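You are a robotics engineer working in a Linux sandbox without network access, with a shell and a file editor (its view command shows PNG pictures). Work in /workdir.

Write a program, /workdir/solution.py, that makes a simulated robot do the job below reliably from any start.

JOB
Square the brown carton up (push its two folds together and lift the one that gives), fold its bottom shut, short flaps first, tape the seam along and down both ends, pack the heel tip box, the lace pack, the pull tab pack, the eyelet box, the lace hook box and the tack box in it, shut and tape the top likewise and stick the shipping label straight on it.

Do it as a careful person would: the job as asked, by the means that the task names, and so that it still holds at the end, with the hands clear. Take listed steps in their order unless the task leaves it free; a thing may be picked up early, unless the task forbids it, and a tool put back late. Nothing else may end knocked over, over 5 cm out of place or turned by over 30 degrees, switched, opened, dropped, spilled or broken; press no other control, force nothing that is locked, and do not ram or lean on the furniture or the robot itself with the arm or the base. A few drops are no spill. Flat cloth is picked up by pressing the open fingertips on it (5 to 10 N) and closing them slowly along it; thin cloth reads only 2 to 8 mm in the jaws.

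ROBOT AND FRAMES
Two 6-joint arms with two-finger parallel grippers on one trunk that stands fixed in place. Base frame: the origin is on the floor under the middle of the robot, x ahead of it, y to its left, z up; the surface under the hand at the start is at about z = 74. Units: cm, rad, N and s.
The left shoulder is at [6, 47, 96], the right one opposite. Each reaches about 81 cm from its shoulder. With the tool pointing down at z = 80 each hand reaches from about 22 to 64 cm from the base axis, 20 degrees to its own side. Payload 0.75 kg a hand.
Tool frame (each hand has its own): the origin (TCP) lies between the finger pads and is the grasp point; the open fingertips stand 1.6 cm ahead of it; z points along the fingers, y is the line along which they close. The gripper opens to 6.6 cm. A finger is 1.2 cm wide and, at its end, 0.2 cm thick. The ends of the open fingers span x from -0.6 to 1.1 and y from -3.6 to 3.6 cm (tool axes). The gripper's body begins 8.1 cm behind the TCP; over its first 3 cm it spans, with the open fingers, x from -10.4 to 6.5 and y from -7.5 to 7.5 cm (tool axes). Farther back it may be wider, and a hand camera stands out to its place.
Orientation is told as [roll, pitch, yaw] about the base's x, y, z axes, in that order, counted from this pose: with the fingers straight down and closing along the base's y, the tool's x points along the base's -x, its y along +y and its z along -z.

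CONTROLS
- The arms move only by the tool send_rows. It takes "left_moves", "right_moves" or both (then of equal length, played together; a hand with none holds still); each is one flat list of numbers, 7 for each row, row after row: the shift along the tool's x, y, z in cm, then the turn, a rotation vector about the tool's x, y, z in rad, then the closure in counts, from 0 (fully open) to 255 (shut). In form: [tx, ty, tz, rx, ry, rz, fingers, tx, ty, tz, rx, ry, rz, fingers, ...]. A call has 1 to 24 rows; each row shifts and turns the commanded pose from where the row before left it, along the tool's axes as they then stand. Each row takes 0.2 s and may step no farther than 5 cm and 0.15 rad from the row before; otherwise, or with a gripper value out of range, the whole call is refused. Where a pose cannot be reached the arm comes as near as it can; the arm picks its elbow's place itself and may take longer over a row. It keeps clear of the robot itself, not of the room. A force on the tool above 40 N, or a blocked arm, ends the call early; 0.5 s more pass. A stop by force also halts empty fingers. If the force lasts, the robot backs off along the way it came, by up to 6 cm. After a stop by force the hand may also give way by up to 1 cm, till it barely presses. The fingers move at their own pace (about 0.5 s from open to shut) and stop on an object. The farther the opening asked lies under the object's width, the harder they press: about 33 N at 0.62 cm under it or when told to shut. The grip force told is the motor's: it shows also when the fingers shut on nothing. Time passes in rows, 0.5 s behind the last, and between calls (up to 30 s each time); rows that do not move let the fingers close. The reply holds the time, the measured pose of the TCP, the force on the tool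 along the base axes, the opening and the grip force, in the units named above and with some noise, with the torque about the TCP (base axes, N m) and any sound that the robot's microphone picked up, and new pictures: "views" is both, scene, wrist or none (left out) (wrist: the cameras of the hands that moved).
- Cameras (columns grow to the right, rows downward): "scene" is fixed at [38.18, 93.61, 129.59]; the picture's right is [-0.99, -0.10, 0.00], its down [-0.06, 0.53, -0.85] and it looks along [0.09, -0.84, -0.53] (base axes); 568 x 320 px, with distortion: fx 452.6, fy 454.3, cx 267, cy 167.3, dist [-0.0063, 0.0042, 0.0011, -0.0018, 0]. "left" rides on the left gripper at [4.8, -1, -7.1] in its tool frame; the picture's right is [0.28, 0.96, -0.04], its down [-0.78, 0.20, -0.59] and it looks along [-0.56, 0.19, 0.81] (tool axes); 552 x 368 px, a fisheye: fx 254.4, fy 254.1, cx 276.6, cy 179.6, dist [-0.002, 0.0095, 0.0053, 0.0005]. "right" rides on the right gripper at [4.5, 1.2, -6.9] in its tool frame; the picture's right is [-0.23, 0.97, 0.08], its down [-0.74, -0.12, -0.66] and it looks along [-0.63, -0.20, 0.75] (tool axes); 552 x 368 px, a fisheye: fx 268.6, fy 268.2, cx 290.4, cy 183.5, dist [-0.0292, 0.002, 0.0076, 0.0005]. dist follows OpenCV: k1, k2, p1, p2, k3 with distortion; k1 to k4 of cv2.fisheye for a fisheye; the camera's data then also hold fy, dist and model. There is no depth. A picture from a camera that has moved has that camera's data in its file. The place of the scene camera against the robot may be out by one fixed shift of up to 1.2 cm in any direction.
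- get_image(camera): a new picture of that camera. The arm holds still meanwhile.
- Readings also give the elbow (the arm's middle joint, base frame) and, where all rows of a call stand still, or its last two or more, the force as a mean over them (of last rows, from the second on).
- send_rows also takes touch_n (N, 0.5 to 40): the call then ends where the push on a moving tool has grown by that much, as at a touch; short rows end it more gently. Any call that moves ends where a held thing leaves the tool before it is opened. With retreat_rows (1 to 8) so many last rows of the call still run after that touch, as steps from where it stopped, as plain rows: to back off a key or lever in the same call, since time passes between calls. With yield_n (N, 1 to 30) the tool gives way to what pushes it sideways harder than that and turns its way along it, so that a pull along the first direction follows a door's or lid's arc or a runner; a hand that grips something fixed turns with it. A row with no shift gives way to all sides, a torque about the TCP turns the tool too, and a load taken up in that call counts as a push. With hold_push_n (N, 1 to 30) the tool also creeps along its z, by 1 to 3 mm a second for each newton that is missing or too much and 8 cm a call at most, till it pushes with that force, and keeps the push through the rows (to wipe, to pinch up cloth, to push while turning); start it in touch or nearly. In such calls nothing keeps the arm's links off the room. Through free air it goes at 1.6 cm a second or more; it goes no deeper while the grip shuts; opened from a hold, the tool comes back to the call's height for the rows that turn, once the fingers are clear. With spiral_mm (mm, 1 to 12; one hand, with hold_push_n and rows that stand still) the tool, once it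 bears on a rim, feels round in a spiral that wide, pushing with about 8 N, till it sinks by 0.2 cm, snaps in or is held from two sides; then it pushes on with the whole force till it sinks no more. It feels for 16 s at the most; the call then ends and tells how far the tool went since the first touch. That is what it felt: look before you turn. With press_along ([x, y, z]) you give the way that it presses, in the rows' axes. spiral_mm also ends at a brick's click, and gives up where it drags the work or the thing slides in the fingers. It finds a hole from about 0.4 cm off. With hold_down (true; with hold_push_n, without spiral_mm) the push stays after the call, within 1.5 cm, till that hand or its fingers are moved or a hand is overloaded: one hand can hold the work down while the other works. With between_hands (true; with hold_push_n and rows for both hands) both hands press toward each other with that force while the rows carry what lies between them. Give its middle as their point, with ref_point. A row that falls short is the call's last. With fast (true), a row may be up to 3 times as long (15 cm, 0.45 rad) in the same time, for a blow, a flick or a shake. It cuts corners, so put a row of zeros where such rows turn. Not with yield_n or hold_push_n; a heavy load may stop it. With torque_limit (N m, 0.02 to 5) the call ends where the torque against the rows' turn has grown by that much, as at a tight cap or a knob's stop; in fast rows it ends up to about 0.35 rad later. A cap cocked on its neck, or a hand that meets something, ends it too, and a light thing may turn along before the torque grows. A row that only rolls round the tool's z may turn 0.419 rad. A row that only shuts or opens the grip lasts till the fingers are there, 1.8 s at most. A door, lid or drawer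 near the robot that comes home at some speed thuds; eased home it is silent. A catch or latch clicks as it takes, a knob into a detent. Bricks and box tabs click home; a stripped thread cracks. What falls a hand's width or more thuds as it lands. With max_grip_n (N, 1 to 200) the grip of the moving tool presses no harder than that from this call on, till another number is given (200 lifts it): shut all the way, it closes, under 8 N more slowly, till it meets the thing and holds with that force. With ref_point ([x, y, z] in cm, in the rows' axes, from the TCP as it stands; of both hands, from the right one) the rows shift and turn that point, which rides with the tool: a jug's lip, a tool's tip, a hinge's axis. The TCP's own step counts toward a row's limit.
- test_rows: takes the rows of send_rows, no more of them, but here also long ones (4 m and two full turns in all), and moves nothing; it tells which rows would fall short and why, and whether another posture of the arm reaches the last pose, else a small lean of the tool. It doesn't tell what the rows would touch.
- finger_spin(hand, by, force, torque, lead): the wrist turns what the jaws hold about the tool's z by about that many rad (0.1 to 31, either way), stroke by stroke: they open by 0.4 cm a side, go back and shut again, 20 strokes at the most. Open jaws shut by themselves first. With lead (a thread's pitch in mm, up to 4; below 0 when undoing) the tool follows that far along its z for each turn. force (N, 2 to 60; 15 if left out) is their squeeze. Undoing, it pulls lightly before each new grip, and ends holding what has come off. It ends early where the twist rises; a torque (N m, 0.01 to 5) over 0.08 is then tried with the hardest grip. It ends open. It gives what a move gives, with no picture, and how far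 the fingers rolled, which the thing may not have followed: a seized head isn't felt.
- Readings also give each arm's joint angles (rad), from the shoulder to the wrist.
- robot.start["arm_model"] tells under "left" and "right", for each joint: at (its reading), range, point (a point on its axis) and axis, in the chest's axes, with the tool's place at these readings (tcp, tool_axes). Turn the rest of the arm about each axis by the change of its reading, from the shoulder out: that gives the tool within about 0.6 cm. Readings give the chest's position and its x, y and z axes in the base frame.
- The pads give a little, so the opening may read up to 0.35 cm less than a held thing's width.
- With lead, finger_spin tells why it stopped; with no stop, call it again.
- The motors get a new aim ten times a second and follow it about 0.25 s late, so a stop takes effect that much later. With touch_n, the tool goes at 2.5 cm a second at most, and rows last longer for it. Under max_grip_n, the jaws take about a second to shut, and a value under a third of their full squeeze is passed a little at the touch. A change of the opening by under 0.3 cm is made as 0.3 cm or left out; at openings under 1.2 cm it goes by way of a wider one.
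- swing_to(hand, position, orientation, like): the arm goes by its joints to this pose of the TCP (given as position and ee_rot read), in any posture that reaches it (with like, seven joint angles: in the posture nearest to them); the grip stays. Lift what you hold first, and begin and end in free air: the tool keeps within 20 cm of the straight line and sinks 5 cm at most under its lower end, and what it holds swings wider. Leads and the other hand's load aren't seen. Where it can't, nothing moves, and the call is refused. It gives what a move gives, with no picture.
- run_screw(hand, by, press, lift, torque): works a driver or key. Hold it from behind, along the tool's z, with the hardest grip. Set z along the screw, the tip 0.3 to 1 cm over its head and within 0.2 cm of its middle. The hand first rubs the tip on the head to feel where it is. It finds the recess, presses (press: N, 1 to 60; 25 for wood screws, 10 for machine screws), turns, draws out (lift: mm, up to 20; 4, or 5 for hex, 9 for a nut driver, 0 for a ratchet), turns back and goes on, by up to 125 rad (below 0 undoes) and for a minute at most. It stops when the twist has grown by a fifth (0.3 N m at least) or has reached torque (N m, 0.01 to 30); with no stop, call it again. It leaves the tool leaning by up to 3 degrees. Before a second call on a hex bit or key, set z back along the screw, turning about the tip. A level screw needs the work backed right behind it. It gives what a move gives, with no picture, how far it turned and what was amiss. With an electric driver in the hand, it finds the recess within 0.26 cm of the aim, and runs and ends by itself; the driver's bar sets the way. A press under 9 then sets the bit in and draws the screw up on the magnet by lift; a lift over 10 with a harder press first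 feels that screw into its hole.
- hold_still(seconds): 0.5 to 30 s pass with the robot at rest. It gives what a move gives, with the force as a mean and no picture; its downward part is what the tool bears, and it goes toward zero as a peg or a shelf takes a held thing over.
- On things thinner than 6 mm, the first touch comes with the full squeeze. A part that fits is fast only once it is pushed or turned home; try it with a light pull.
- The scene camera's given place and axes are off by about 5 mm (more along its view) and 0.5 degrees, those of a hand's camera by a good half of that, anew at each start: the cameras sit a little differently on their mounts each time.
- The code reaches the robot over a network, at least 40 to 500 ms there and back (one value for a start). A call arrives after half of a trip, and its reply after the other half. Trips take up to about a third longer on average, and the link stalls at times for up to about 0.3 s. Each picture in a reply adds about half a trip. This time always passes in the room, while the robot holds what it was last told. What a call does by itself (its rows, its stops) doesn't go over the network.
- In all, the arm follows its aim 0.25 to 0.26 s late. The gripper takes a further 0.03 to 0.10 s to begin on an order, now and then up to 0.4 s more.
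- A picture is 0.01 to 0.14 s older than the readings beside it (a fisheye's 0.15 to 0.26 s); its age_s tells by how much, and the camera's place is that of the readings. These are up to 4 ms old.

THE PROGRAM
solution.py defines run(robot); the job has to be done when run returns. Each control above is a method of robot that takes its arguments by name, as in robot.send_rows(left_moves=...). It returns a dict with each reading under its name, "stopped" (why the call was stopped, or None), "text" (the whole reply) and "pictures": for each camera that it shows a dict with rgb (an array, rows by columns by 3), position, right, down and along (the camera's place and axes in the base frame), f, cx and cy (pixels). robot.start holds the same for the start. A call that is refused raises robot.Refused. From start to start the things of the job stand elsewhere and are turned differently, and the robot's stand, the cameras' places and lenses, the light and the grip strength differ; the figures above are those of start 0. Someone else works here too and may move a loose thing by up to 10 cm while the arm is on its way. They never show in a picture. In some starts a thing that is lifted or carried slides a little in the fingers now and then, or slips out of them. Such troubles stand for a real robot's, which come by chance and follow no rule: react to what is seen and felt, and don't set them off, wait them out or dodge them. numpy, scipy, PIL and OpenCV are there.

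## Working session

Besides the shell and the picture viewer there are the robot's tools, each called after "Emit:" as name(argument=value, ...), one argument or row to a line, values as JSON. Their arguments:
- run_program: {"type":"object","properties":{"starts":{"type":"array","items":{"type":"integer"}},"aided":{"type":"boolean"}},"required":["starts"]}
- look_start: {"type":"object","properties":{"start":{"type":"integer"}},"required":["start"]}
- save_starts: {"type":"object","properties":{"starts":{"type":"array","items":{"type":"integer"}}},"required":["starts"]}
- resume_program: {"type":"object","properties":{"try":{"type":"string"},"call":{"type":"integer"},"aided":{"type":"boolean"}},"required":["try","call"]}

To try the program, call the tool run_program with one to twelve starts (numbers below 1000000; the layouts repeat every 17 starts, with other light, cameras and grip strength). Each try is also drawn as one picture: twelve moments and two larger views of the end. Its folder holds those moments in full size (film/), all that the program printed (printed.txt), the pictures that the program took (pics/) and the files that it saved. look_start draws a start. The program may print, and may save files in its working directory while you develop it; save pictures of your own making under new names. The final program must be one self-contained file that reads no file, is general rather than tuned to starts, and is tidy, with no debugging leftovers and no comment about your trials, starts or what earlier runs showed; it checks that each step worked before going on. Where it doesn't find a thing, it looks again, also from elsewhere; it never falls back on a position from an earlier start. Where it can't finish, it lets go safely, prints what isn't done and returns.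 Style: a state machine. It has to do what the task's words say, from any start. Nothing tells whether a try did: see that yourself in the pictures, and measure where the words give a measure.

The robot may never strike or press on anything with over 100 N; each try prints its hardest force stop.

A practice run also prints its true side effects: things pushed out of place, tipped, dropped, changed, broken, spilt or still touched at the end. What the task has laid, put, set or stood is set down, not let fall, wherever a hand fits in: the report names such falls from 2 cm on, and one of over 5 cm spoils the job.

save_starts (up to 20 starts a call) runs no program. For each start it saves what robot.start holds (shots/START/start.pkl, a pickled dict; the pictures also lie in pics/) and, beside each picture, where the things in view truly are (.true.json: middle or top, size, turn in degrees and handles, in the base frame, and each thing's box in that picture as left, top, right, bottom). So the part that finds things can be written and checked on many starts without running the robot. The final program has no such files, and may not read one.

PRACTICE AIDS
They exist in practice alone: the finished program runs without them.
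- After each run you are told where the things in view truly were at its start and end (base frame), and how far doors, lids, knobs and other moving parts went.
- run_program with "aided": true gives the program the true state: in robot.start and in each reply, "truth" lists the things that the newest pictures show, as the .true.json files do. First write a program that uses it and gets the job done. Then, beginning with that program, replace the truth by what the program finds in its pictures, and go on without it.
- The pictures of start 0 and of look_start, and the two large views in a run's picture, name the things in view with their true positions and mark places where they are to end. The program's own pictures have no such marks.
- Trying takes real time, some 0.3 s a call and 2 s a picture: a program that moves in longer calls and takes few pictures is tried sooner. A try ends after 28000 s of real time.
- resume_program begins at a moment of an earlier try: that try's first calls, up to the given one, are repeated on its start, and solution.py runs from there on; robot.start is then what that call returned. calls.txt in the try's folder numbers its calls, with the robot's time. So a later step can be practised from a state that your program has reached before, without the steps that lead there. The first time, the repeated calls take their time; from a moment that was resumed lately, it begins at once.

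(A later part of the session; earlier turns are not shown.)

```bash
cd /workdir && cat src/g_fold.py; cat src/d_plan.py
```

```text
# ---- The steps of the job ----

class Mover(Watcher):
    """Bringing the carton to a place where the hands have room for the next step."""
    # Where the arms reach best for each kind of work: x, y and yaw.
    FLAT_SITE, FOLDING_SITE, PACKING_SITE, TAPING_SITE = (41, -2, -90), (43, 0, -90), (41, 8, -78), (42, -10, -35)

    def cost_at(self, carton, planners):
        was, self.carton, cost = self.carton, carton, 0.0
        for planner in planners:
            cost += planner().cost if cost < self.limit else 0
        self.carton = was
        return cost

    def leeway(self, carton):
        """How far a carton is from the nearest thing, or from hanging too far over the table's edge."""
        boxes = carton.boxes()
        spots = np.array(list(itertools.product(np.linspace(-1, 1, 9), [0], np.linspace(-1, 1, 4))))
        points = boxes.p[:, None] + np.einsum("bij,bcj->bci", boxes.R, spots * boxes.half[:, None])
        inside = min(cv2.pointPolygonTest(self.outline, (x, y), True) for x, y, _ in boxes.corners()[:4, [0, 1]].reshape(-1, 3))
        return min(Boxes(sum(self.things.values(), FRAME)).distance(points).min(), inside + 2.5)

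    def plan_shift(self, there):
        stages = [self.carton.toward(there, s) for s in np.linspace(0, 1, 5)]
        if not there.stands():
            return self.plan_drag(stages)
        upright = [k for k in range(4) if abs(there.upper_folds()[k]) < 0.25]
        if self.carton.corner != there.corner:
            return self.plan_each({arm: self.pinches(stages, [self.carton.short_toward(arm)], [0]) for arm in self.arms.values()},
                                  without=["carton"], width=4)
        if FRONT in upright or BACK in upright:
            ways = self.pinches(stages, [k for k in upright if k in (FRONT, BACK)], (-8, -4, 0, 4, 8))
            bias = [3 * (1 + way[1].R[2, 2]) + 0.05 * norm(way[1].p - self.carton.middle()) - 0.6 for way in ways]
            return min(self.plan(arm, ways, bias, without=["carton"], width=4) for arm in self.arms.values())
        return self.plan_carry(stages)

    def plan_drag(self, stages):
        """Both hands press on the flat carton."""
        frames = [Pose((*carton.middle()[:2], self.table + 2 * CARD + above), rz(wrap(yaw_of(carton.pose) + SQUARE, math.pi)))
                  for carton, above in [(stages[0], 5)] + [(carton, 0.2) for carton in stages] + [(stages[-1], 5)]]
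        ways = {arm: [[frame * tips((x, -arm.link.sign * y, 0), aim(arm.link.sign * heading, 79), 0.25) for frame in frames]
                      for x in (0, -8) for y in (12, 17) for heading in (90, 45)] for arm in self.arms.values()}
        return self.plan_each(ways, bias=np.repeat((0, 1), 4), touch=["table"], without=["carton"], width=6.6)

    @staticmethod
    def pinches(stages, flaps, places):
        """Ways for a hand that comes from above round an upright flap."""
        stages = [(stages[0], 6)] + [(carton, 0) for carton in stages] + [(stages[-1], 6)]
        return [[carton.crease(k, carton.upper_folds()[k]) * tips((along, 0, FLAP - 3.3 + above), ry(rad(180 + tilt)) @ rz(rad(spin)))
                 for carton, above in stages] for k in flaps for along in places for tilt in range(-45, 46, 15) for spin in (0, 180)]

    def plan_carry(self, stages):
        """Both open hands astride two opposite upright edges."""
        def hands(carton, loose, dip, spin, diagonal):
            frame = Pose((*carton.middle()[:2], max(carton.middle()[2] - 1, self.table + 6)), rz(yaw_of(carton.pose) + half_turn))
            headings = [90 + 90 * s - 45 * diagonal for s in (-1, 1)]
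            return tuple(frame * tips((s * (LONG / 2 + CARD), -s * diagonal * (SHORT / 2 + CARD), 0), aim(heading, dip, spin), 0.25)
                         .moved(rz(rad(heading))[:, 0] * (3.3 - loose)) for s, heading in zip((-1, 1), headings))

        half_turn = math.pi * (stages[2].pose.R[1, 0] > 0)
        ways = [[hands(stages[0], 6, *hold)] + [hands(carton, -0.6, *hold) for carton in stages] + [hands(stages[-1], 6, *hold)]
                for hold in itertools.product((15, 30, 45), (0, 180), (1, -1))]
        return self.plan_both(ways, without=["carton"], width=6.6)

    def bring_to_site(self, usual, *planners, corner=None):
        """Move the carton, if that serves the steps to come or it has to be given another corner. Tells whether it was moved."""
        here, shape = self.carton, Carton(self.carton.pose, corner or self.carton.corner, self.carton.folds)
        middle, spread = vec(*usual[:2], yaw_of(here.pose) + wrap(rad(usual[2]) - yaw_of(here.pose), math.pi)), vec(10, 12, 0.5)
        strays = np.random.default_rng(0).uniform(-1.7, 1.7, (5000, 3))
        least, best, tried = math.inf if corner else self.cost_at(here, planners) - 1, None, np.full((1, 3), 9.0)
        needed = min(0.3, self.leeway(here) - 0.5)
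        for spacing, stray in itertools.product((0.6, 0.3, 0.1), [np.zeros(3)] + sorted(strays, key=norm)):
            if stray @ stray + 0.7 + len(tried) / 25 > least or len(tried) > 200 or np.linalg.norm(tried - stray, axis=1).min() < spacing:
                continue
            there = shape.at(*middle + stray * spread)
            if self.leeway(there) > 0.5 and all(self.leeway(here.toward(there, s)) > needed for s in (0.5, 0.25, 0.75)):
                tried = np.vstack([tried, stray])
                cost = stray @ stray + max(2 - self.leeway(there), 0) ** 2 + self.cost_at(there, planners)
                plan = self.plan_shift(there) if cost < least else None
                if plan and plan.cost < self.limit and cost + plan.cost / 2 < least:
                    least, best = cost + plan.cost / 2, (plan, there)
        print("   site", len(tried), least)
        if best:
            self.shift(*best)
        return bool(best)

    def shift(self, plan, there):
        pinched = plan.width < 6
        self.park(*(arm for arm in self.arms.values() if arm not in plan.ways))
        self.begin(plan, gap(plan.width))
        self.confirm_carton()
        self.follow(plan, 1, 2, pace=1.2)
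        if pinched:
            self.set_grip(plan.ways, SHUT)
        self.doubts.append(self.carton.toward(there, 0.5))
        self.carton = there
        for here in (1, 3):
            if not there.stands():
                self.press(dict.fromkeys(plan.ways, -UP), 22, 1.3)
            self.go(self.pressed_on(plan, here, here + 3), pace=0.9)
        if pinched:
            self.set_grip(plan.ways, gap(plan.width))
        self.follow(plan, -1, pace=1.2)
        self.see_carton()


class Folder(Mover):
    """Opening, turning and folding the carton."""
    # Stages as (corner, share of the skid, the stop's dip, depth under the fold, push).
    RISING = ((20, 0, 68, 0, 2.6), (35, 0, 66, 0, 1.9), (50, 0.25, 58, 0, 1.4), (65, 0.7, 50, 0, 1.2), (80, 1, 42, 0.5, 1.0), (94, 1, 37, 1.3, 0.8))
    # Stages as (corner, depth under the fold, push).
    BENDING = ((104, 1.1, 0.7), (116, 0.6, 0.5), (126, 0.2, 0.3), (134, 0, 0.2), (130, 0, 0.2), (110, 0, 0.2), (100, -0.5, 0), (85, -4, 0))
    # Stages as (fold of a flap, the fingertips' distance from it).
    CREASING = ((0, 4), (0, 1), (20, 0), (40, 0), (60, 0), (80, 0), (95, 0), (103, 0), (80, 0), (55, 1), (40, 4))

    def along_carton(self):
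        """The arm at the carton's left wall and the one at its right wall."""
        return (self.left, self.right)[::1 if self.carton.pose.R[1, 0] < 0 else -1]

    def opened(self, skid):
        return Carton(self.carton.pose * Pose((skid, 0, 0)), rad(80))

    def at_folds(self, finger, corner, foot=0.0, deep=0.0, push=0.0, lifts=(-0.25, 0.0), dip=68):
        """One hand as a stop at the fold that stays down, and one astride the fold that gives, a finger (1 or -1) so deep under it."""
        site = Pose((*self.carton.pose(-LONG / 2, SHORT / 2, 0)[:2], self.table), rz(yaw_of(self.carton.pose)))
        c, s = math.cos(rad(corner)), math.sin(rad(corner))
        fold = vec(foot + LONG + (SHORT - deep) * c + CARD * s - push, 0, CARD + (SHORT - deep) * s - CARD * c + lifts[1])
        return (site * tips((foot, 0, CARD + lifts[0]), aim(0, dip), -0.25),
                site * tips(fold, aim(180, np.interp(corner, (90, 140), (70, 52)), -90 * finger), 0.25, 3.3 * finger))

    def plan_opening(self):
        """The carton skids toward the lifting hand as it opens; the cost takes in standing it up from there."""
        now, plans, rising = math.degrees(self.carton.corner), [], np.array(self.RISING).T
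        rising = np.array([np.interp(np.maximum(rising[0], now), rising[0], column) for column in rising])
        rising[1] -= rising[1, 0]
        for finger, skid in itertools.product((-1, 1), (8, 13)):
            hands = lambda *stage, **more: self.at_folds(finger, *stage, **more)
            way = [hands(now, -1, 0, -1.6, lifts, rising[2, 0]) for lifts in ((7, 7), (0.4, -0.6))]
            way += [hands(corner, share * skid, deep, push, (0.5 if share else 0, 0), dip) for corner, share, dip, deep, push in rising.T]
            skid *= rising[1, -1]
            way += [(hands(0, skid - back, lifts=(lift, 0), dip=44)[0], way[-1][1]) for back, lift in ((4, 6), (22, 20))]
            way += [(way[-1][0], hands(corner, skid, deep, push)[1]) for corner, deep, push in self.BENDING]
            plan = self.plan_both([way], 0.2 * (finger + 1) + 0.1 * (skid - 8), self.along_carton(),
                                  touch=["board"], without=["carton", "table"], width=6.6, margin=1.5)
            plan.choice = finger, skid
            plan.cost += min(self.cost_at(self.opened(skid), [self.plan_turning] * int(plan.cost < self.limit)) / 2, 10)
            plans.append(plan)
        return min(plans)

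    def lift_fold(self, plan):
        """Feel for the table, push the folds of the flat carton together, and lift the one that gives."""
        (stop, lifter), finger = self.along_carton(), plan.choice[0]
        squeeze = lambda: (lifter.pose.p - lifter.goal.p - stop.pose.p + stop.goal.p) @ self.carton.pose.R[:, 0]
        play = lambda pairs, pace: self.go(dict(zip((stop, lifter), map(list, zip(*pairs)))), pace=pace)
        play([self.at_folds(finger, 0, -1, 0, -1.6, (-0.25, -0.5))], 1.2)
        low = stop.pose(-0.25, 0, TIP)[2] - self.table - CARD
        high = lifter.pose(0.25, 3.3 * finger, TIP)[2] - self.table + (1.0, 1.1, 0.85)[self.setbacks % 3]
        pinch = lambda push, lift=0, foot=0, off=0: self.at_folds(finger, 0, foot, 0, push, (low + off, high + lift))
        play([pinch(-1.6, 0, -1, 0.3), pinch(-0.7, off=0.1), pinch(-0.7)], 1.2)
        self.settle(lifter, within=0.1)
        play([pinch(2.8), pinch(2.9, 2.5)], 0.4)
        print("   pinch", low, high, squeeze())
        self.check(squeeze() > 1.5, "a hand has slipped off its fold")
        rising = list(zip(*plan.ways.values()))[2:4]
        play(rising, 0.5)
        print("   given", squeeze())
        if not 0.7 < squeeze() < 2.8:
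            play([rising[0], pinch(1, 2.5)], 1.2)
            raise Setback("the fold does not give")

    def open_up(self):
        """Raise the fold, and bend the creases past square so that they stay."""
        plan = self.plan_opening()
        self.begin(plan, OPEN)
        self.confirm_carton()
        self.follow(plan, 1, 2, pace=1.2)
        self.doubts += [Carton(self.carton.pose, rad(corner)) for corner in (15, 45)]
        if self.carton.is_flat():
            self.lift_fold(plan)
        else:
            self.follow(plan, 2, 4, pace=0.8)
        self.carton = self.opened(plan.choice[1])
        self.follow(plan, 4, 8, pace=1.2)
        self.follow(plan, 8, 10)
        self.follow(plan, 10, 14, pace=1.2)
        self.wait(5)
        self.follow(plan, 14, pace=1.2)
        self.see_carton()

    def on_flap(self, k, fold, dip, spin, off=0.0, skew=0.0, reach=6.0, along=0.0):
        """The fingertips on the outer face of an upper flap."""
        out = self.carton.crease(k).R[:, 1]
        return tips(self.carton.crease(k, rad(fold))(along, CARD / 2 + off, reach),
                    aim(math.degrees(math.atan2(-out[1], -out[0])) + skew, dip, spin), 0.25)

    def overfold(self):
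        """How far the short flaps are bent in so that they stay down; the goods leave less room for it."""
        return 142 if self.carton.upper_end() == BOTTOM else 122

    def plan_short(self):
        stages = [(0, 4), (0, 1)] + [(fold, 0) for fold in np.linspace(15, self.overfold(), 8)]
        ways = {arm: [[self.on_flap(self.carton.short_toward(arm), fold, np.interp(fold, (0, 130), (40, dip)), spin, off, skew, 5.6) for fold, off in stages]
                      for dip in (65, 75, 85) for spin in (0, 180) for skew in (0, -12, 12)] for arm in self.arms.values()}
        for way in sum(ways.values(), []):
            way.append(way[-1].ahead(-15))
        return self.plan_each(ways, touch=["carton"], without=self.carton.upper_parts()[1::2], width=6.6, margin=1.0)

    def fold_short(self):
        plan = self.plan_short()
        self.begin(plan, OPEN)
        self.confirm_carton()
        self.follow(plan, 1, -1, pace=1.0)
        self.carton.upper_folds()[1::2] = rad(0.6 * self.overfold())
        self.wait(10)
        self.follow(plan, -1)
        self.see_carton()

    def pushes(self, k, stages, places):
        return [[self.on_flap(k, fold, np.interp(fold, (0, 90), dips), spin, off, skew, along=along) for fold, off in stages]
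                for dips in ((15, 40), (25, 60)) for spin in (0, 90, 180, 270) for skew in (-50, -25, 0, 25, 50) for along in places]

    def plan_tuck(self):
        """One hand holds both short flaps down while the other folds a long flap over them."""
        carton, plans = self.carton, []
        for holder, k in itertools.product(self.arms.values(), (FRONT, BACK)):
            lid = Pose(carton.lid().p, axes(UP, y=-carton.crease(k).R[:, 1]))
            sweep = [(carton.crease(k, rad(fold)).ahead(FLAP / 2), (LONG / 2, CARD / 2, FLAP / 2)) for fold in range(0, 91, 15)]
            wedges = [[lid * tips((0, y, z), aim(-90, dip, spin + twist), 0.25) for z in (11, 4, -2.7)]
                      for y in (2.8, 3.5, 4.2) for dip in (84, 90, 96) for spin in (0, 180) for twist in (0, -10, 10)]
            hold = self.plan(holder, wedges, margin=1.2, without=carton.upper_parts()[1::2], width=6.6, extra=sweep)
            if hold.cost < self.limit:
                push = self.plan(self.other(holder), self.pushes(k, self.CREASING, (-7, 7)), touch=["carton"], without=carton.upper_parts(),
                                 width=0, other=hold.angles[holder][-1])
                hold = Plan(hold.cost + push.cost, {**hold.ways, **push.ways}, {**hold.angles, **push.angles}, k)
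            plans.append(hold)
        return min(plans)

    def tuck(self):
        plan = self.plan_tuck()
        self.begin(plan, OPEN, SHUT)
        self.confirm_carton()
        (holder, wedge), (folder, push) = plan.ways.items()
        self.go({holder: wedge[1:]}, pace=1.2)
        self.settle(holder, within=0.5)
        self.go({folder: push[1:-3]}, pace=0.8)
        self.carton.upper_folds()[[LEFT, RIGHT, plan.choice]] = np.radians((87, 87, 52))
        self.wait(8)
        self.go({holder: wedge[1::-1]})
        self.go({folder: push[-3:]})
        self.see_carton()

    def plan_long(self):
        """Both long flaps are pressed down; one that has been folded before goes ahead and steadies the carton."""
        ways = {}
        for arm in self.arms.values():
            k = self.carton.facing(0, arm.link.sign)
            ahead = self.carton.upper_folds()[k] > 0.5
            stages = ((35, 4), (50, 0), (75, 0)) + ((103, 0),) * 8 + self.CREASING[-3:] if ahead else self.CREASING[:1] * 3 + self.CREASING
            ways[arm] = self.pushes(k, stages, [0])
        slant = [abs(skew) / 50 + 0.6 * (spin % 180 > 0) for _ in range(2) for spin in (0, 90, 180, 270) for skew in (-50, -25, 0, 25, 50)]
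        return self.plan_each(ways, bias=slant, touch=["carton"], without=self.carton.upper_parts(), width=1.5)

    def fold_long(self):
        plan = self.plan_long()
        self.begin(plan, gap(1.5))
        self.confirm_carton()
        self.follow(plan, 1, -3, pace=1.0)
        self.carton.upper_folds()[:] = np.radians((53, 88, 53, 88))
        self.wait(8)
        self.follow(plan, -3)
        self.see_carton()

    def plan_turning(self):
        """Both hands press on the short walls and turn the carton about its long axis, till the end that is to be shut next is up.

        The plan's choice is how the carton lies after each quarter turn.
        """
        carton, plans = self.carton, []
        level = rz(wrap(yaw_of(carton.pose) + SQUARE, math.pi) - SQUARE)
        first = Pose(carton.middle() + carton.pose.R[:, 2] * 2 * bool(self.taped), level)
        held = Carton(first.inv() * Pose(carton.middle(), carton.pose.R), SQUARE, carton.folds)
        profile, end = held.boxes().corners().reshape(-1, 3), held.pose.R[:, 2] * (TOP if self.taped else BOTTOM)

        def frame(angle, lift=0.0):
            return Pose((*first.p[:2], self.table + lift - (profile @ rx(angle)[2]).min()), level @ rx(angle))

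        def hand(frame, side, spin, loose):
            R = frame.R @ aim(90 + 90 * side, 0, side * spin)
            return tips(frame(side * (LONG / 2 + CARD + loose), 0, 0), R @ ry(np.clip(-R[2, 0] / 4, -0.12, 0.17)))

        for whole in (angle for angle in SQUARE * vec(1, -1, 2, -2) if rx(angle)[2] @ end > 0.7):
            lifted = [frame(angle, 2.3) for angle in np.linspace(0, whole, 9)]
            stages = [(frame(0, 2), 4), (frame(0), 1), (frame(0), -0.3)] + [(each, -0.3) for each in lifted]
            stages += [(frame(whole), -0.3), (frame(whole), 1), (frame(whole, 2), 4)]
            spins = [spin for spin in range(0, 360, 15) if abs(aim(0, 0, spin)[:, 1] @ end) < 0.72 and (self.taped or spin % 90 == 45)]
            plan = self.plan_both([[(hand(each, -1, spin, loose), hand(each, 1, spin, loose)) for each, loose in stages] for spin in spins],
                                  without=["carton"], width=4.5, margin=1.5)
            turned = lambda frame: Carton(frame * held.pose, SQUARE, carton.folds)
            plan.cost += 5 * max(1.5 - min(self.leeway(turned(each)) for each in lifted[1:]), 0)
            plan.choice = [turned(frame(angle)) for angle in np.linspace(0, whole, 1 + round(abs(whole) / SQUARE))[1:]]
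            plans.append(plan)
        return min(plans)

    def make_room(self):
        """Push the lying carton along, if that gives the hands more room at its ends."""
        carton = self.carton
        slid = lambda by: Carton(carton.pose * Pose((by, 0, 0)), carton.corner, carton.folds)
        by = min(range(-12, 13, 2), key=lambda by: 2.5 * bool(by) + abs(by) / 10 + self.cost_at(slid(by), [self.plan_turning]))
        if by:
            site = Pose(carton.middle(), axes(UP, x=carton.pose.R[:, 0] * by))
            ways = [[site * tips((x - LONG / 2 - CARD, 0, 0), aim(0, dip, spin), 0.25) for x in (-3, abs(by), abs(by) - 3)]
                    for dip in (15, 30, 45) for spin in (0, 180)]
            plan = self.plan(self.along_carton()[by < 0], ways, without=["carton"], width=6.6)
            self.park(*(arm for arm in self.arms.values() if arm not in plan.ways))
            self.begin(plan, OPEN)
            self.carton = slid(by)
            self.follow(plan, 1, pace=1.0)
            self.see_carton()

    def turn_over(self):
        """A carton that meets the table too early has swung between the hands; it is laid back, or it would topple."""
        plan = self.plan_turning()
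        self.begin(plan, gap(plan.width))
        self.confirm_carton()
        self.follow(plan, 1, 3, pace=1.0)
        self.press({arm: unit(way[2].p - way[1].p) for arm, way in plan.ways.items()}, 25, 1.2)
        turning = self.pressed_on(plan, 2, -2)
        self.go(turning, pace=1.0)
        self.doubts += plan.choice
        upright = self.taped or sum((arm.pose.p - arm.goal.p)[2] for arm in turning) < 1.1 + 0.4 * self.setbacks
        if upright:
            self.carton = plan.choice[-1]
            self.follow(plan, -2, pace=1.0)
        else:
            self.go({arm: (plan.ways[arm][:2] + way)[::-1] for arm, way in turning.items()}, pace=1.0)
        self.see_carton()


# ---- Planning ----

# The robot's own platform and shoulders.
FRAME = [(Pose((-10, 0, 63.3)), (30, 62, 20)), (Pose((6, 47, 88)), (8.8, 8, 10)), (Pose((6, -47, 88)), (8.8, 8, 10))]


def ball_gaps(a, ra, b, rb):
    """Least gap between two sets of balls."""
    d = (a ** 2).sum(-1)[..., None] + (b ** 2).sum(-1)[..., None, :] - 2 * a @ np.swapaxes(b, -1, -2)
    return (np.sqrt(np.maximum(d, 0)) - ra[:, None] - rb).min((-1, -2))


class Space:
    """What one arm has to keep clear of: things, the work (which its finger ends and load may touch) and the other arm."""
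    LEVER = vec(55, 55, 45, 22, 24, 12)

    def __init__(self, arm, things, work=(), other=None, width=None):
        self.arm, self.other, self.width = arm, other, width
        self.things, self.work = Boxes(list(things) + FRAME), Boxes(work)

    def clearance(self, q):
        c, r = self.arm.balls(q, self.width)
        links = len(Arm.LINK_RADII)
        free = (self.things.distance(c[..., :-1, :]) - r[:-1]).min(-1)
        body = np.r_[FINGER_ENDS:len(r) - links - 1 - len(self.arm.load), len(r) - links - 1:len(r)]
        free = np.minimum(free, (self.work.distance(c[..., body, :]) - r[body]).min(-1))
        free = np.minimum(free, ball_gaps(c[..., :-links - 1, :], r[:-links - 1], c[..., 2 - links:, :], r[2 - links:]))
        if self.other is not None:
            free = np.minimum(free, ball_gaps(c, r, *self.other) - 0.5)
        if self.arm.load_up is not None:
            free = np.minimum(free, 12 + 40 * (self.arm.link.sweep(q)[2] @ self.arm.load_up)[..., 2])
        return free

    def rate(self, ways, bias=0.0, margin=2.0):
        """Cost of each way (equally long lists of poses) in its better posture, and the joint angles along it."""
        link = self.arm.link
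        q = link.solve(np.array([[a.p for a in way] for way in ways]), np.array([[a.R for a in way] for way in ways]))
        q = np.unwrap(q, axis=2)
        slack = link.slack(q - self.arm.offsets).min(-1)
        bend = np.abs(q[..., 4]).min(-1)
        jump = np.abs(np.diff(q[..., 3], axis=2, prepend=q[..., :1, 3])).max(-1)
        cost = bias + 30 * np.maximum(0.25 - slack, 0) ** 2 + 15 * np.maximum(0.5 - bend, 0) ** 2
        cost = cost + 0.03 * np.abs(q[:, :, 0] - self.arm.goal_q).sum(-1) + 0.1 * (q[:, :, 0, 4] < 0)
        cost += (np.maximum(link.span(q).max(-1) + 4 * self.arm.mass[0] - 54.5, 0) / 2.4) ** 2
        cost += sum(8 * (np.abs(q - barred).max(-1).min(-1) < 0.15) for barred in self.arm.barred)
        cost[(slack < 0.03) | (bend < 0.17) | (jump > 1.3)] = np.inf
        usable = np.isfinite(cost)
        if usable.any():
            free = self.clearance(q[usable]).min(-1)
            cost[usable] += 4 * (np.maximum(margin - free, 0) / margin) ** 2 + 20 * np.maximum(-free, 0)
        best, each = cost.argmin(0), np.arange(len(ways))
        return cost[best, each], q[best, each]

    def route(self, start, end, margin=2.0):
        """Postures that lead from start to end through free air."""
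        ends = self.clearance(np.array([start, end]))
        span = lambda a, b: np.linalg.norm((a - b) * self.LEVER, axis=-1)

        def reached(a, b):
            line = np.linspace(a, b, int(span(a, b) / 1.2) + 2)
            need = np.minimum(ends[0] + 0.04 * span(line, start), ends[1] + 0.04 * span(line, end)) - 0.15
            blocked = np.flatnonzero(self.clearance(line) < np.minimum(need, margin))
            return (line[max(blocked[0] - 2, 0)], False) if len(blocked) else (b, True)

        def branch(tree, i):
            return [] if i < 0 else branch(tree, tree[1][i]) + [tree[0][i]]

        def grow(tree, toward):
            i = int(span(np.array(tree[0]), toward).argmin())
            q, whole = reached(tree[0][i], toward)
            tree[0].append(q)
            tree[1].append(i)
            return q, whole

        if reached(start, end)[1]:
            return [end]
        chance = np.random.default_rng(0)
        low = np.maximum(Linkage.LOW + 0.2, (-0.9, -1.2, 0.95, -3, -1.6, -3))
        high = np.minimum(Linkage.HIGH - 0.2, (1.7, 1.0, 2.7, 3, 1.9, 3))
        trees, found = (([start], [-1]), ([end], [-1])), []
        for n in range(900):
            spread = vec(0.4, 0.4, 0.4, 0.6, 0.6, 0.8) * min(0.5 + n / 60, 2.5)
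            toward = start + (end - start) * chance.uniform(0, 1) + spread * (chance.normal(size=6) - (0, 0.7, 0.2, 0, 0, 0))
            if grow(trees[1 - n % 2], grow(trees[n % 2], np.clip(toward, low, high))[0])[1]:
                path = branch(trees[0], len(trees[0][0]) - 1) + branch(trees[1], len(trees[1][0]) - 1)[-2::-1]
                found.append(self.shorten(path, lambda a, b: reached(a, b)[1]))
            if len(found) >= 4 or (found and n > 100):
                return min(found, key=lambda path: span(np.array(path[1:]), np.array(path[:-1])).sum())[1:]
        raise Setback("the %s arm finds no free way" % self.arm.side)

    @staticmethod
    def shorten(path, open_between):
        for _ in range(3):
            i = 1
            while i < len(path) - 1:
                if open_between(path[i - 1], path[i + 1]):
                    del path[i]
                    continue
                nearer = 0.7 * path[i] + 0.15 * (path[i - 1] + path[i + 1])
                if open_between(path[i - 1], nearer) and open_between(nearer, path[i + 1]):
                    path[i] = nearer
                i += 1
        return path


class Plan:
    """A way (a list of poses) for one hand or for each of the two, with the joint angles along it and what it costs."""

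    def __init__(self, cost, ways, angles, choice=0, width=6.6):
        self.cost, self.ways, self.angles, self.choice, self.width = cost, ways, angles, choice, width

    def __lt__(self, other):
        return self.cost < other.cost

    def join(self, other, width):
        """This plan played together with one for the other hand."""
        angles = {**self.angles, **other.angles}
        apart = ball_gaps(*(part for arm, q in angles.items() for part in arm.balls(q, width))).min()
        crowding = max(2.5 - apart, 0) ** 2 + 20 * max(0.5 - apart, 0)
        return Plan(self.cost + other.cost + crowding, {**self.ways, **other.ways}, angles, self.choice, width)
```

```bash
cd /workdir && cat src/c_motion.py; cat exp/tp4.py; cat mk.sh; cat tmp/tilt.py; cat tmp/tapes.py
```

```text
# ---- Moving the arms ----

TIP = 1.6
OPEN, SHUT = 0, 255


def tips(point, R, x=0.0, y=0.0):
    """Tool pose that puts the fingertips, or a spot beside them, at this point."""
    return Pose(np.asarray(point, float) - R @ (x, y, TIP), R)


def gap(width):
    """Closure that gives this opening."""
    return float(np.clip(255 * (1 - width / 6.6), 0, 255))


class Setback(Exception):
    """A step did not go as it should."""


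class Arm:
    """One arm: where it truly is, where it is meant to be, and what it has been told."""
    FRICTION = vec(2.7, 10.0, 4.5, 3.2, 5.0, 3.8) / 1000
    BINDING = vec(0, 1.5, 0.7, 0, 0, 0) / 1000
    SAG = vec(0, 3.25, 1.7, 13, 8, 8) / 1000
    LINK_RADII = (4.2, 4.0, 3.5, 3.5, 3.0, 3.0, 4.5, 4.5, 3.5, 3.5)

    def __init__(self, side, start):
        self.side = side
        self.link = Linkage(side, np.add(start["chest position"], start["arm_model"][side]["point"][1]))
        self.offsets = np.zeros(6)
        self.grip = OPEN
        self.barred = []
        self.carry()
        self.read(start)
        self.rebase()

    def carry(self, balls=np.zeros((0, 4)), mass=(0, (0, 0, 0)), up=None):
        """Note what the hand holds: its shape, its mass and middle, and the side of it that has to stay up."""
        self.load, self.mass, self.load_up = balls, mass, up

    def read(self, reply):
        self.reading = joints_read(reply, self.side)
        self.force = np.array(reply[self.side + "_contact_force"], float)
        self.width = reply[self.side + "_width"]

    @property
    def q(self):
        return self.reading + self.offsets

    @property
    def pose(self):
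        return self.link.frames(self.q)[2]

    @property
    def goal(self):
        return self.link.frames(self.goal_q)[2]

    def rebase(self):
        self.goal_q = self.q
        self.drift, self.trim = np.zeros(6), np.zeros(6)
        self.told = self.order(self.q, self.drift)

    def lead(self, q, drift):
        """How far the soft joints have to be asked beyond q to come to rest there."""
        weight = self.link.weight(q, self.mass)
        return (self.FRICTION + self.BINDING * np.abs(weight)) * drift - self.SAG * weight

    def order(self, q, drift):
        return self.link.frames(q - self.offsets + self.lead(q, drift) + self.trim)[2]

    def balls(self, q, width=None, loaded=True):
        """Middles and radii of the balls of hand, load and links, for each of the postures."""
        elbow, wrist, R = self.link.sweep(np.asarray(q))
        own = np.vstack([hand_balls(self.side, self.width if width is None else width), self.load[:None if loaded else 0], (-0.7, 0, -16, 3.8)])
        hand = wrist[..., None, :] + (own[:, :3] + (0, 0, Linkage.HAND)) @ np.swapaxes(R, -1, -2)
        links = [wrist + (elbow - wrist) * s for s in np.linspace(0, 1, 7)]
        links += [elbow + (self.link.shoulder - elbow) * s for s in (0.2, 0.4, 0.6)]
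        return np.concatenate([hand, np.stack(links, -2)], -2), np.r_[own[:, 3], self.LINK_RADII]

    def leg(self, q0, target, n):
        """Joint angles of n steps to a pose (in a straight line) or to a posture."""
        if isinstance(target, Pose):
            start, steps = self.link.frames(q0)[2], [q0]
            for i in range(n):
                steps.append(self.link.nearest(start.toward(target, (i + 1) / n), steps[-1]))
            return steps[1:]
        return [q0 + (target - q0) * (i + 1) / n for i in range(n)]

    def leg_rows(self, q0, target, pace):
        steps = [q0] + self.leg(q0, target, 8)
        poses = [self.link.frames(q)[2] for q in steps]
        length = sum(norm(b.p - a.p) for a, b in zip(poses, poses[1:]))
        angle = sum(norm(turn_of(a.R.T @ b.R)) for a, b in zip(poses, poses[1:]))
        joints = np.abs(np.diff(steps, axis=0)).sum(0).max()
        return max(1, math.ceil(max(length / pace, angle / min(0.125, 0.05 + 0.04 * pace), joints / 0.25) - 1e-3))


class Body:
    """Both arms and the calls that move them."""
    OUT_OF_REACH = "a pose is out of reach"

    def __init__(self, robot):
        self.robot = robot
        self.arms = {side: Arm(side, robot.start) for side in SIDES}
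        self.left, self.right = self.arms["left"], self.arms["right"]
        self.reply, self.heard, self.halt = robot.start, "", None

    def take(self, reply):
        self.reply = reply
        for arm in self.arms.values():
            arm.read(reply)

    def move(self, ways, pace=2.0, **options):
        """Play a list of stages for each arm: a pose, a posture or None (stay), alone or paired with a closure."""
        tracks = {arm: [(arm.goal_q, arm.drift, arm.grip, arm.told)] for arm in ways}
        for i in range(max(map(len, ways.values()))):
            stages = {}
            for arm, way in ways.items():
                q, _, grip, _ = tracks[arm][-1]
                stage = way[i] if i < len(way) else None
                target, grip = stage if isinstance(stage, tuple) else (stage, grip)
                stages[arm] = q, q if target is None else target, grip
            n = max(arm.leg_rows(q, target, pace) for arm, (q, target, _) in stages.items())
            for arm, (q0, target, grip) in stages.items():
                for q in arm.leg(q0, target, n):
                    before, drift = tracks[arm][-1][:2]
                    drift = np.clip(drift + (q - before) / 0.003, -1, 1)
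                    tracks[arm].append((q, drift, grip, arm.order(q, drift)))
        return self.play(tracks, options, 2 * (pace <= 2 or any(arm.link.span(row[0]) > 54 for arm in ways for row in tracks[arm])))

    def play(self, tracks, options, again):
        """Send the tracks as rows. The joints' friction can trip the force limit, so after such a stop they may be taken up again."""
        rows = []
        for i in range(1, len(next(iter(tracks.values())))):
            steps = [track[i - 1][3].inv() * track[i][3] for track in tracks.values()]
            n = 1 + int(max(max(norm(s.p) / 4.9, norm(turn_of(s.R)) / 0.148) for s in steps))
            rows += [{arm: track[i][:3] + (track[i - 1][3].toward(track[i][3], (j + 1) / n),) for arm, track in tracks.items()}
                     for j in range(n)]
        size = math.ceil(len(rows) / math.ceil(len(rows) / 24))
        for first in range(0, len(rows), size):
            moves = {arm.side + "_moves": [] for arm in tracks}
            for row in rows[first:first + size]:
                for arm, state in row.items():
                    step = arm.told.inv() * state[3]
                    arm.goal_q, arm.drift, arm.grip, arm.told = state
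                    moves[arm.side + "_moves"] += [float(v) for v in (*step.p, *turn_of(step.R), arm.grip)]
            self.take(self.robot.send_rows(**moves, **options))
            text = self.reply["text"]
            self.heard += text + "\n"
            self.halt = self.reply["stopped"] or ("out of reach" in text and self.OUT_OF_REACH)
            if self.halt:
                row = re.search(r"stopped in row (\d+)", text)
                meant = {arm: (arm.goal_q, arm.drift, arm.grip, arm.told) for arm in self.arms.values()}
                for arm in meant:
                    arm.barred += [arm.q] * (arm.side + " hand out of reach" in text)
                    self.anchor(arm)
                if not (again and row and "force" in self.halt):
                    return False
                rest = [{**meant, **row} for row in rows[first + max(int(row[1]) - 2, 0):]]
                return self.play({arm: [(None, None, None, arm.told)] + [row[arm] for row in rest] for arm in meant}, options, again - 1)
        return True

    def anchor(self, arm):
        """Rows are relative, and a stop changes what both arms are told: tell an arm its own pose, so that this is known."""
        arm.rebase()
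        angles = Rotation.from_matrix(arm.told.R @ FINGERS_DOWN).as_euler("xyz")
        with contextlib.suppress(self.robot.Refused):
            self.take(self.robot.swing_to(hand=arm.side, position=arm.told.p.tolist(), orientation=angles.tolist(),
                                          like=self.reply[arm.side + "_joint angles"]))

    def settle(self, arm, within=0.15):
        """Correct what is left between the goal and the true pose, unless the hand is blocked. Tells whether it is free."""
        for _ in range(3):
            if within < norm(arm.goal.p - arm.pose.p) < 1.15:
                error = arm.goal_q - arm.q
                told = arm.link.nearest(arm.told, arm.reading) + arm.offsets
                back = (error * arm.drift < 0) & (np.abs(error) > 0.002)
                arm.drift = np.where(back, np.sign(error), arm.drift)
                arm.trim = np.where(back, arm.trim, told + error * (np.abs(error) > 0.001) - arm.goal_q - arm.lead(arm.goal_q, arm.drift))
                self.move({arm: [None]})
        return norm(arm.goal.p - arm.pose.p) < 1.0
def main(d):
    for a in d.arms.values(): a.read(d.reply); d.anchor(a)
    d.pic('scene','left','right'); d.carton=d.true_carton() or d.carton; d.doubts=[]; d.see_carton()
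    n=[0]
    def until():
        n[0]+=1; return n[0]>1
    d.until=until
    roll=d.roll
    def r(*st):
        roll(*st); gunchk(d,'%.1f/%.1f'%(st[-1][0],st[-1][2]))
    Dev.roll=lambda s,*st: r(*st)
    d.TRIES=1
    d.give_up=lambda:None
    d.snap=lambda:None
    d.run()
#!/bin/bash
# mk.sh exp/x.py [run_dir call]...
cd /workdir; cat src/[a-h]_*.py exp/dev.py $1 > solution.py; shift
if [ -n "$1" ]; then python3 - "$@" >> solution.py <<'PY'
import pickle,base64,sys
a=sys.argv[1:]
print('RESUME=',[base64.b64encode(pickle.load(open('runs/%s/states.pkl'%d,'rb'))[int(n)]) for d,n in zip(a[::2],a[1::2])])
PY
fi
python3 -c "import ast;ast.parse(open('solution.py').read())"
exec(open('/workdir/tmp/off.py').read())
for k,run in enumerate(sys.argv[1:]):
    P=pickle.load(open('/workdir/runs/%s/pics.pkl'%run,'rb')); txt=open('/workdir/runs/%s/out.txt'%run).read()
    print(run); first=k==0
    for p in P:
        if 'gunchk' not in p['tag']: continue
        g=[t for t in p['truth'] if t['name']=='red tape gun']
        if not g: continue
        g=g[0]
        if first: print(g); first=False
        a=dec(p['arms'])['right']; L=dec(p['carton']).lid().inv(); G=L*a.pose*dec(p['grasp']).inv()
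        v=L.R@(np.array(g['centre'])-g['handles'][0]); vb=G.R@vec(9.37,1.75,0)
        h=re.search(r'TXT %d heard: (.*)'%(p['n']-1),txt)
        print(p['n'],G.p.round(1),'axle believed',np.degrees(G.R[[0,2],2]).round(1),'side true %.1f believed %.1f'%(np.degrees(v[1]/9.37),np.degrees(vb[1]/9.37)),'q',a.q[3:].round(1),h[1] if h else '')
import sys,re,glob,pickle
import numpy as np
for pat in sys.argv[1:]:
  for f in sorted(glob.glob('runs/%s*/out.txt'%pat)):
    t=open(f).read()
    calls={c[0]:c for c in pickle.load(open(f.replace('out.txt','calls.pkl'),'rb'))}
    for seg in re.split(r'(?m)^== ',t):
        if not seg.startswith('tape') or 'begin run_tape' not in seg: continue
        n=int(re.search(r'#(\d+)',seg)[1])
        ch=re.search(r'begin take_gun cost (\S+) choice (\d+)',seg)
        g=re.search(r'grasp \[(.*?)\] (\S+)',seg); x=[float(v) for v in g[1].split()]
        n0=int(re.search(r'#(\d+) begin run_tape',seg)[1]); n1=re.search(r'#(\d+) begin put_gun_back',seg); n1=int(n1[1]) if n1 else n0
        w=[calls[k][5]['right'][3] for k in range(n0,n1) if k in calls]
        walls=re.findall(r'wall (\S+) press (\S+) given (\S+) \[(.*?)\]',seg)
        s=' '.join('%s/%s'%(p,(float(v.split()[0]) if abs(float(a))>12 else float(v.split()[2]))) for a,p,gv,v in walls if a in('-20.0','-15.0','-11.0','0.0','11.0','19.5'))
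        tp=re.search(r'tape \[(.*?)\]',seg); c=int(ch[2])
        print(f[5:8],f[14:17],n,'d%d s%d r%d'%(50+c//15*6,(0,-6,6,-12,12)[c//3%5],(0,-6,6)[c%3]),'g %.0f %.1f %.1f %.2f %.2f'%(x[0],x[1],x[2],x[4],x[5]),'w %.2f-%.2f'%(w[0],max(w)),s,'%.2f'%min(map(float,tp[1].split(','))) if tp else 'X')
```

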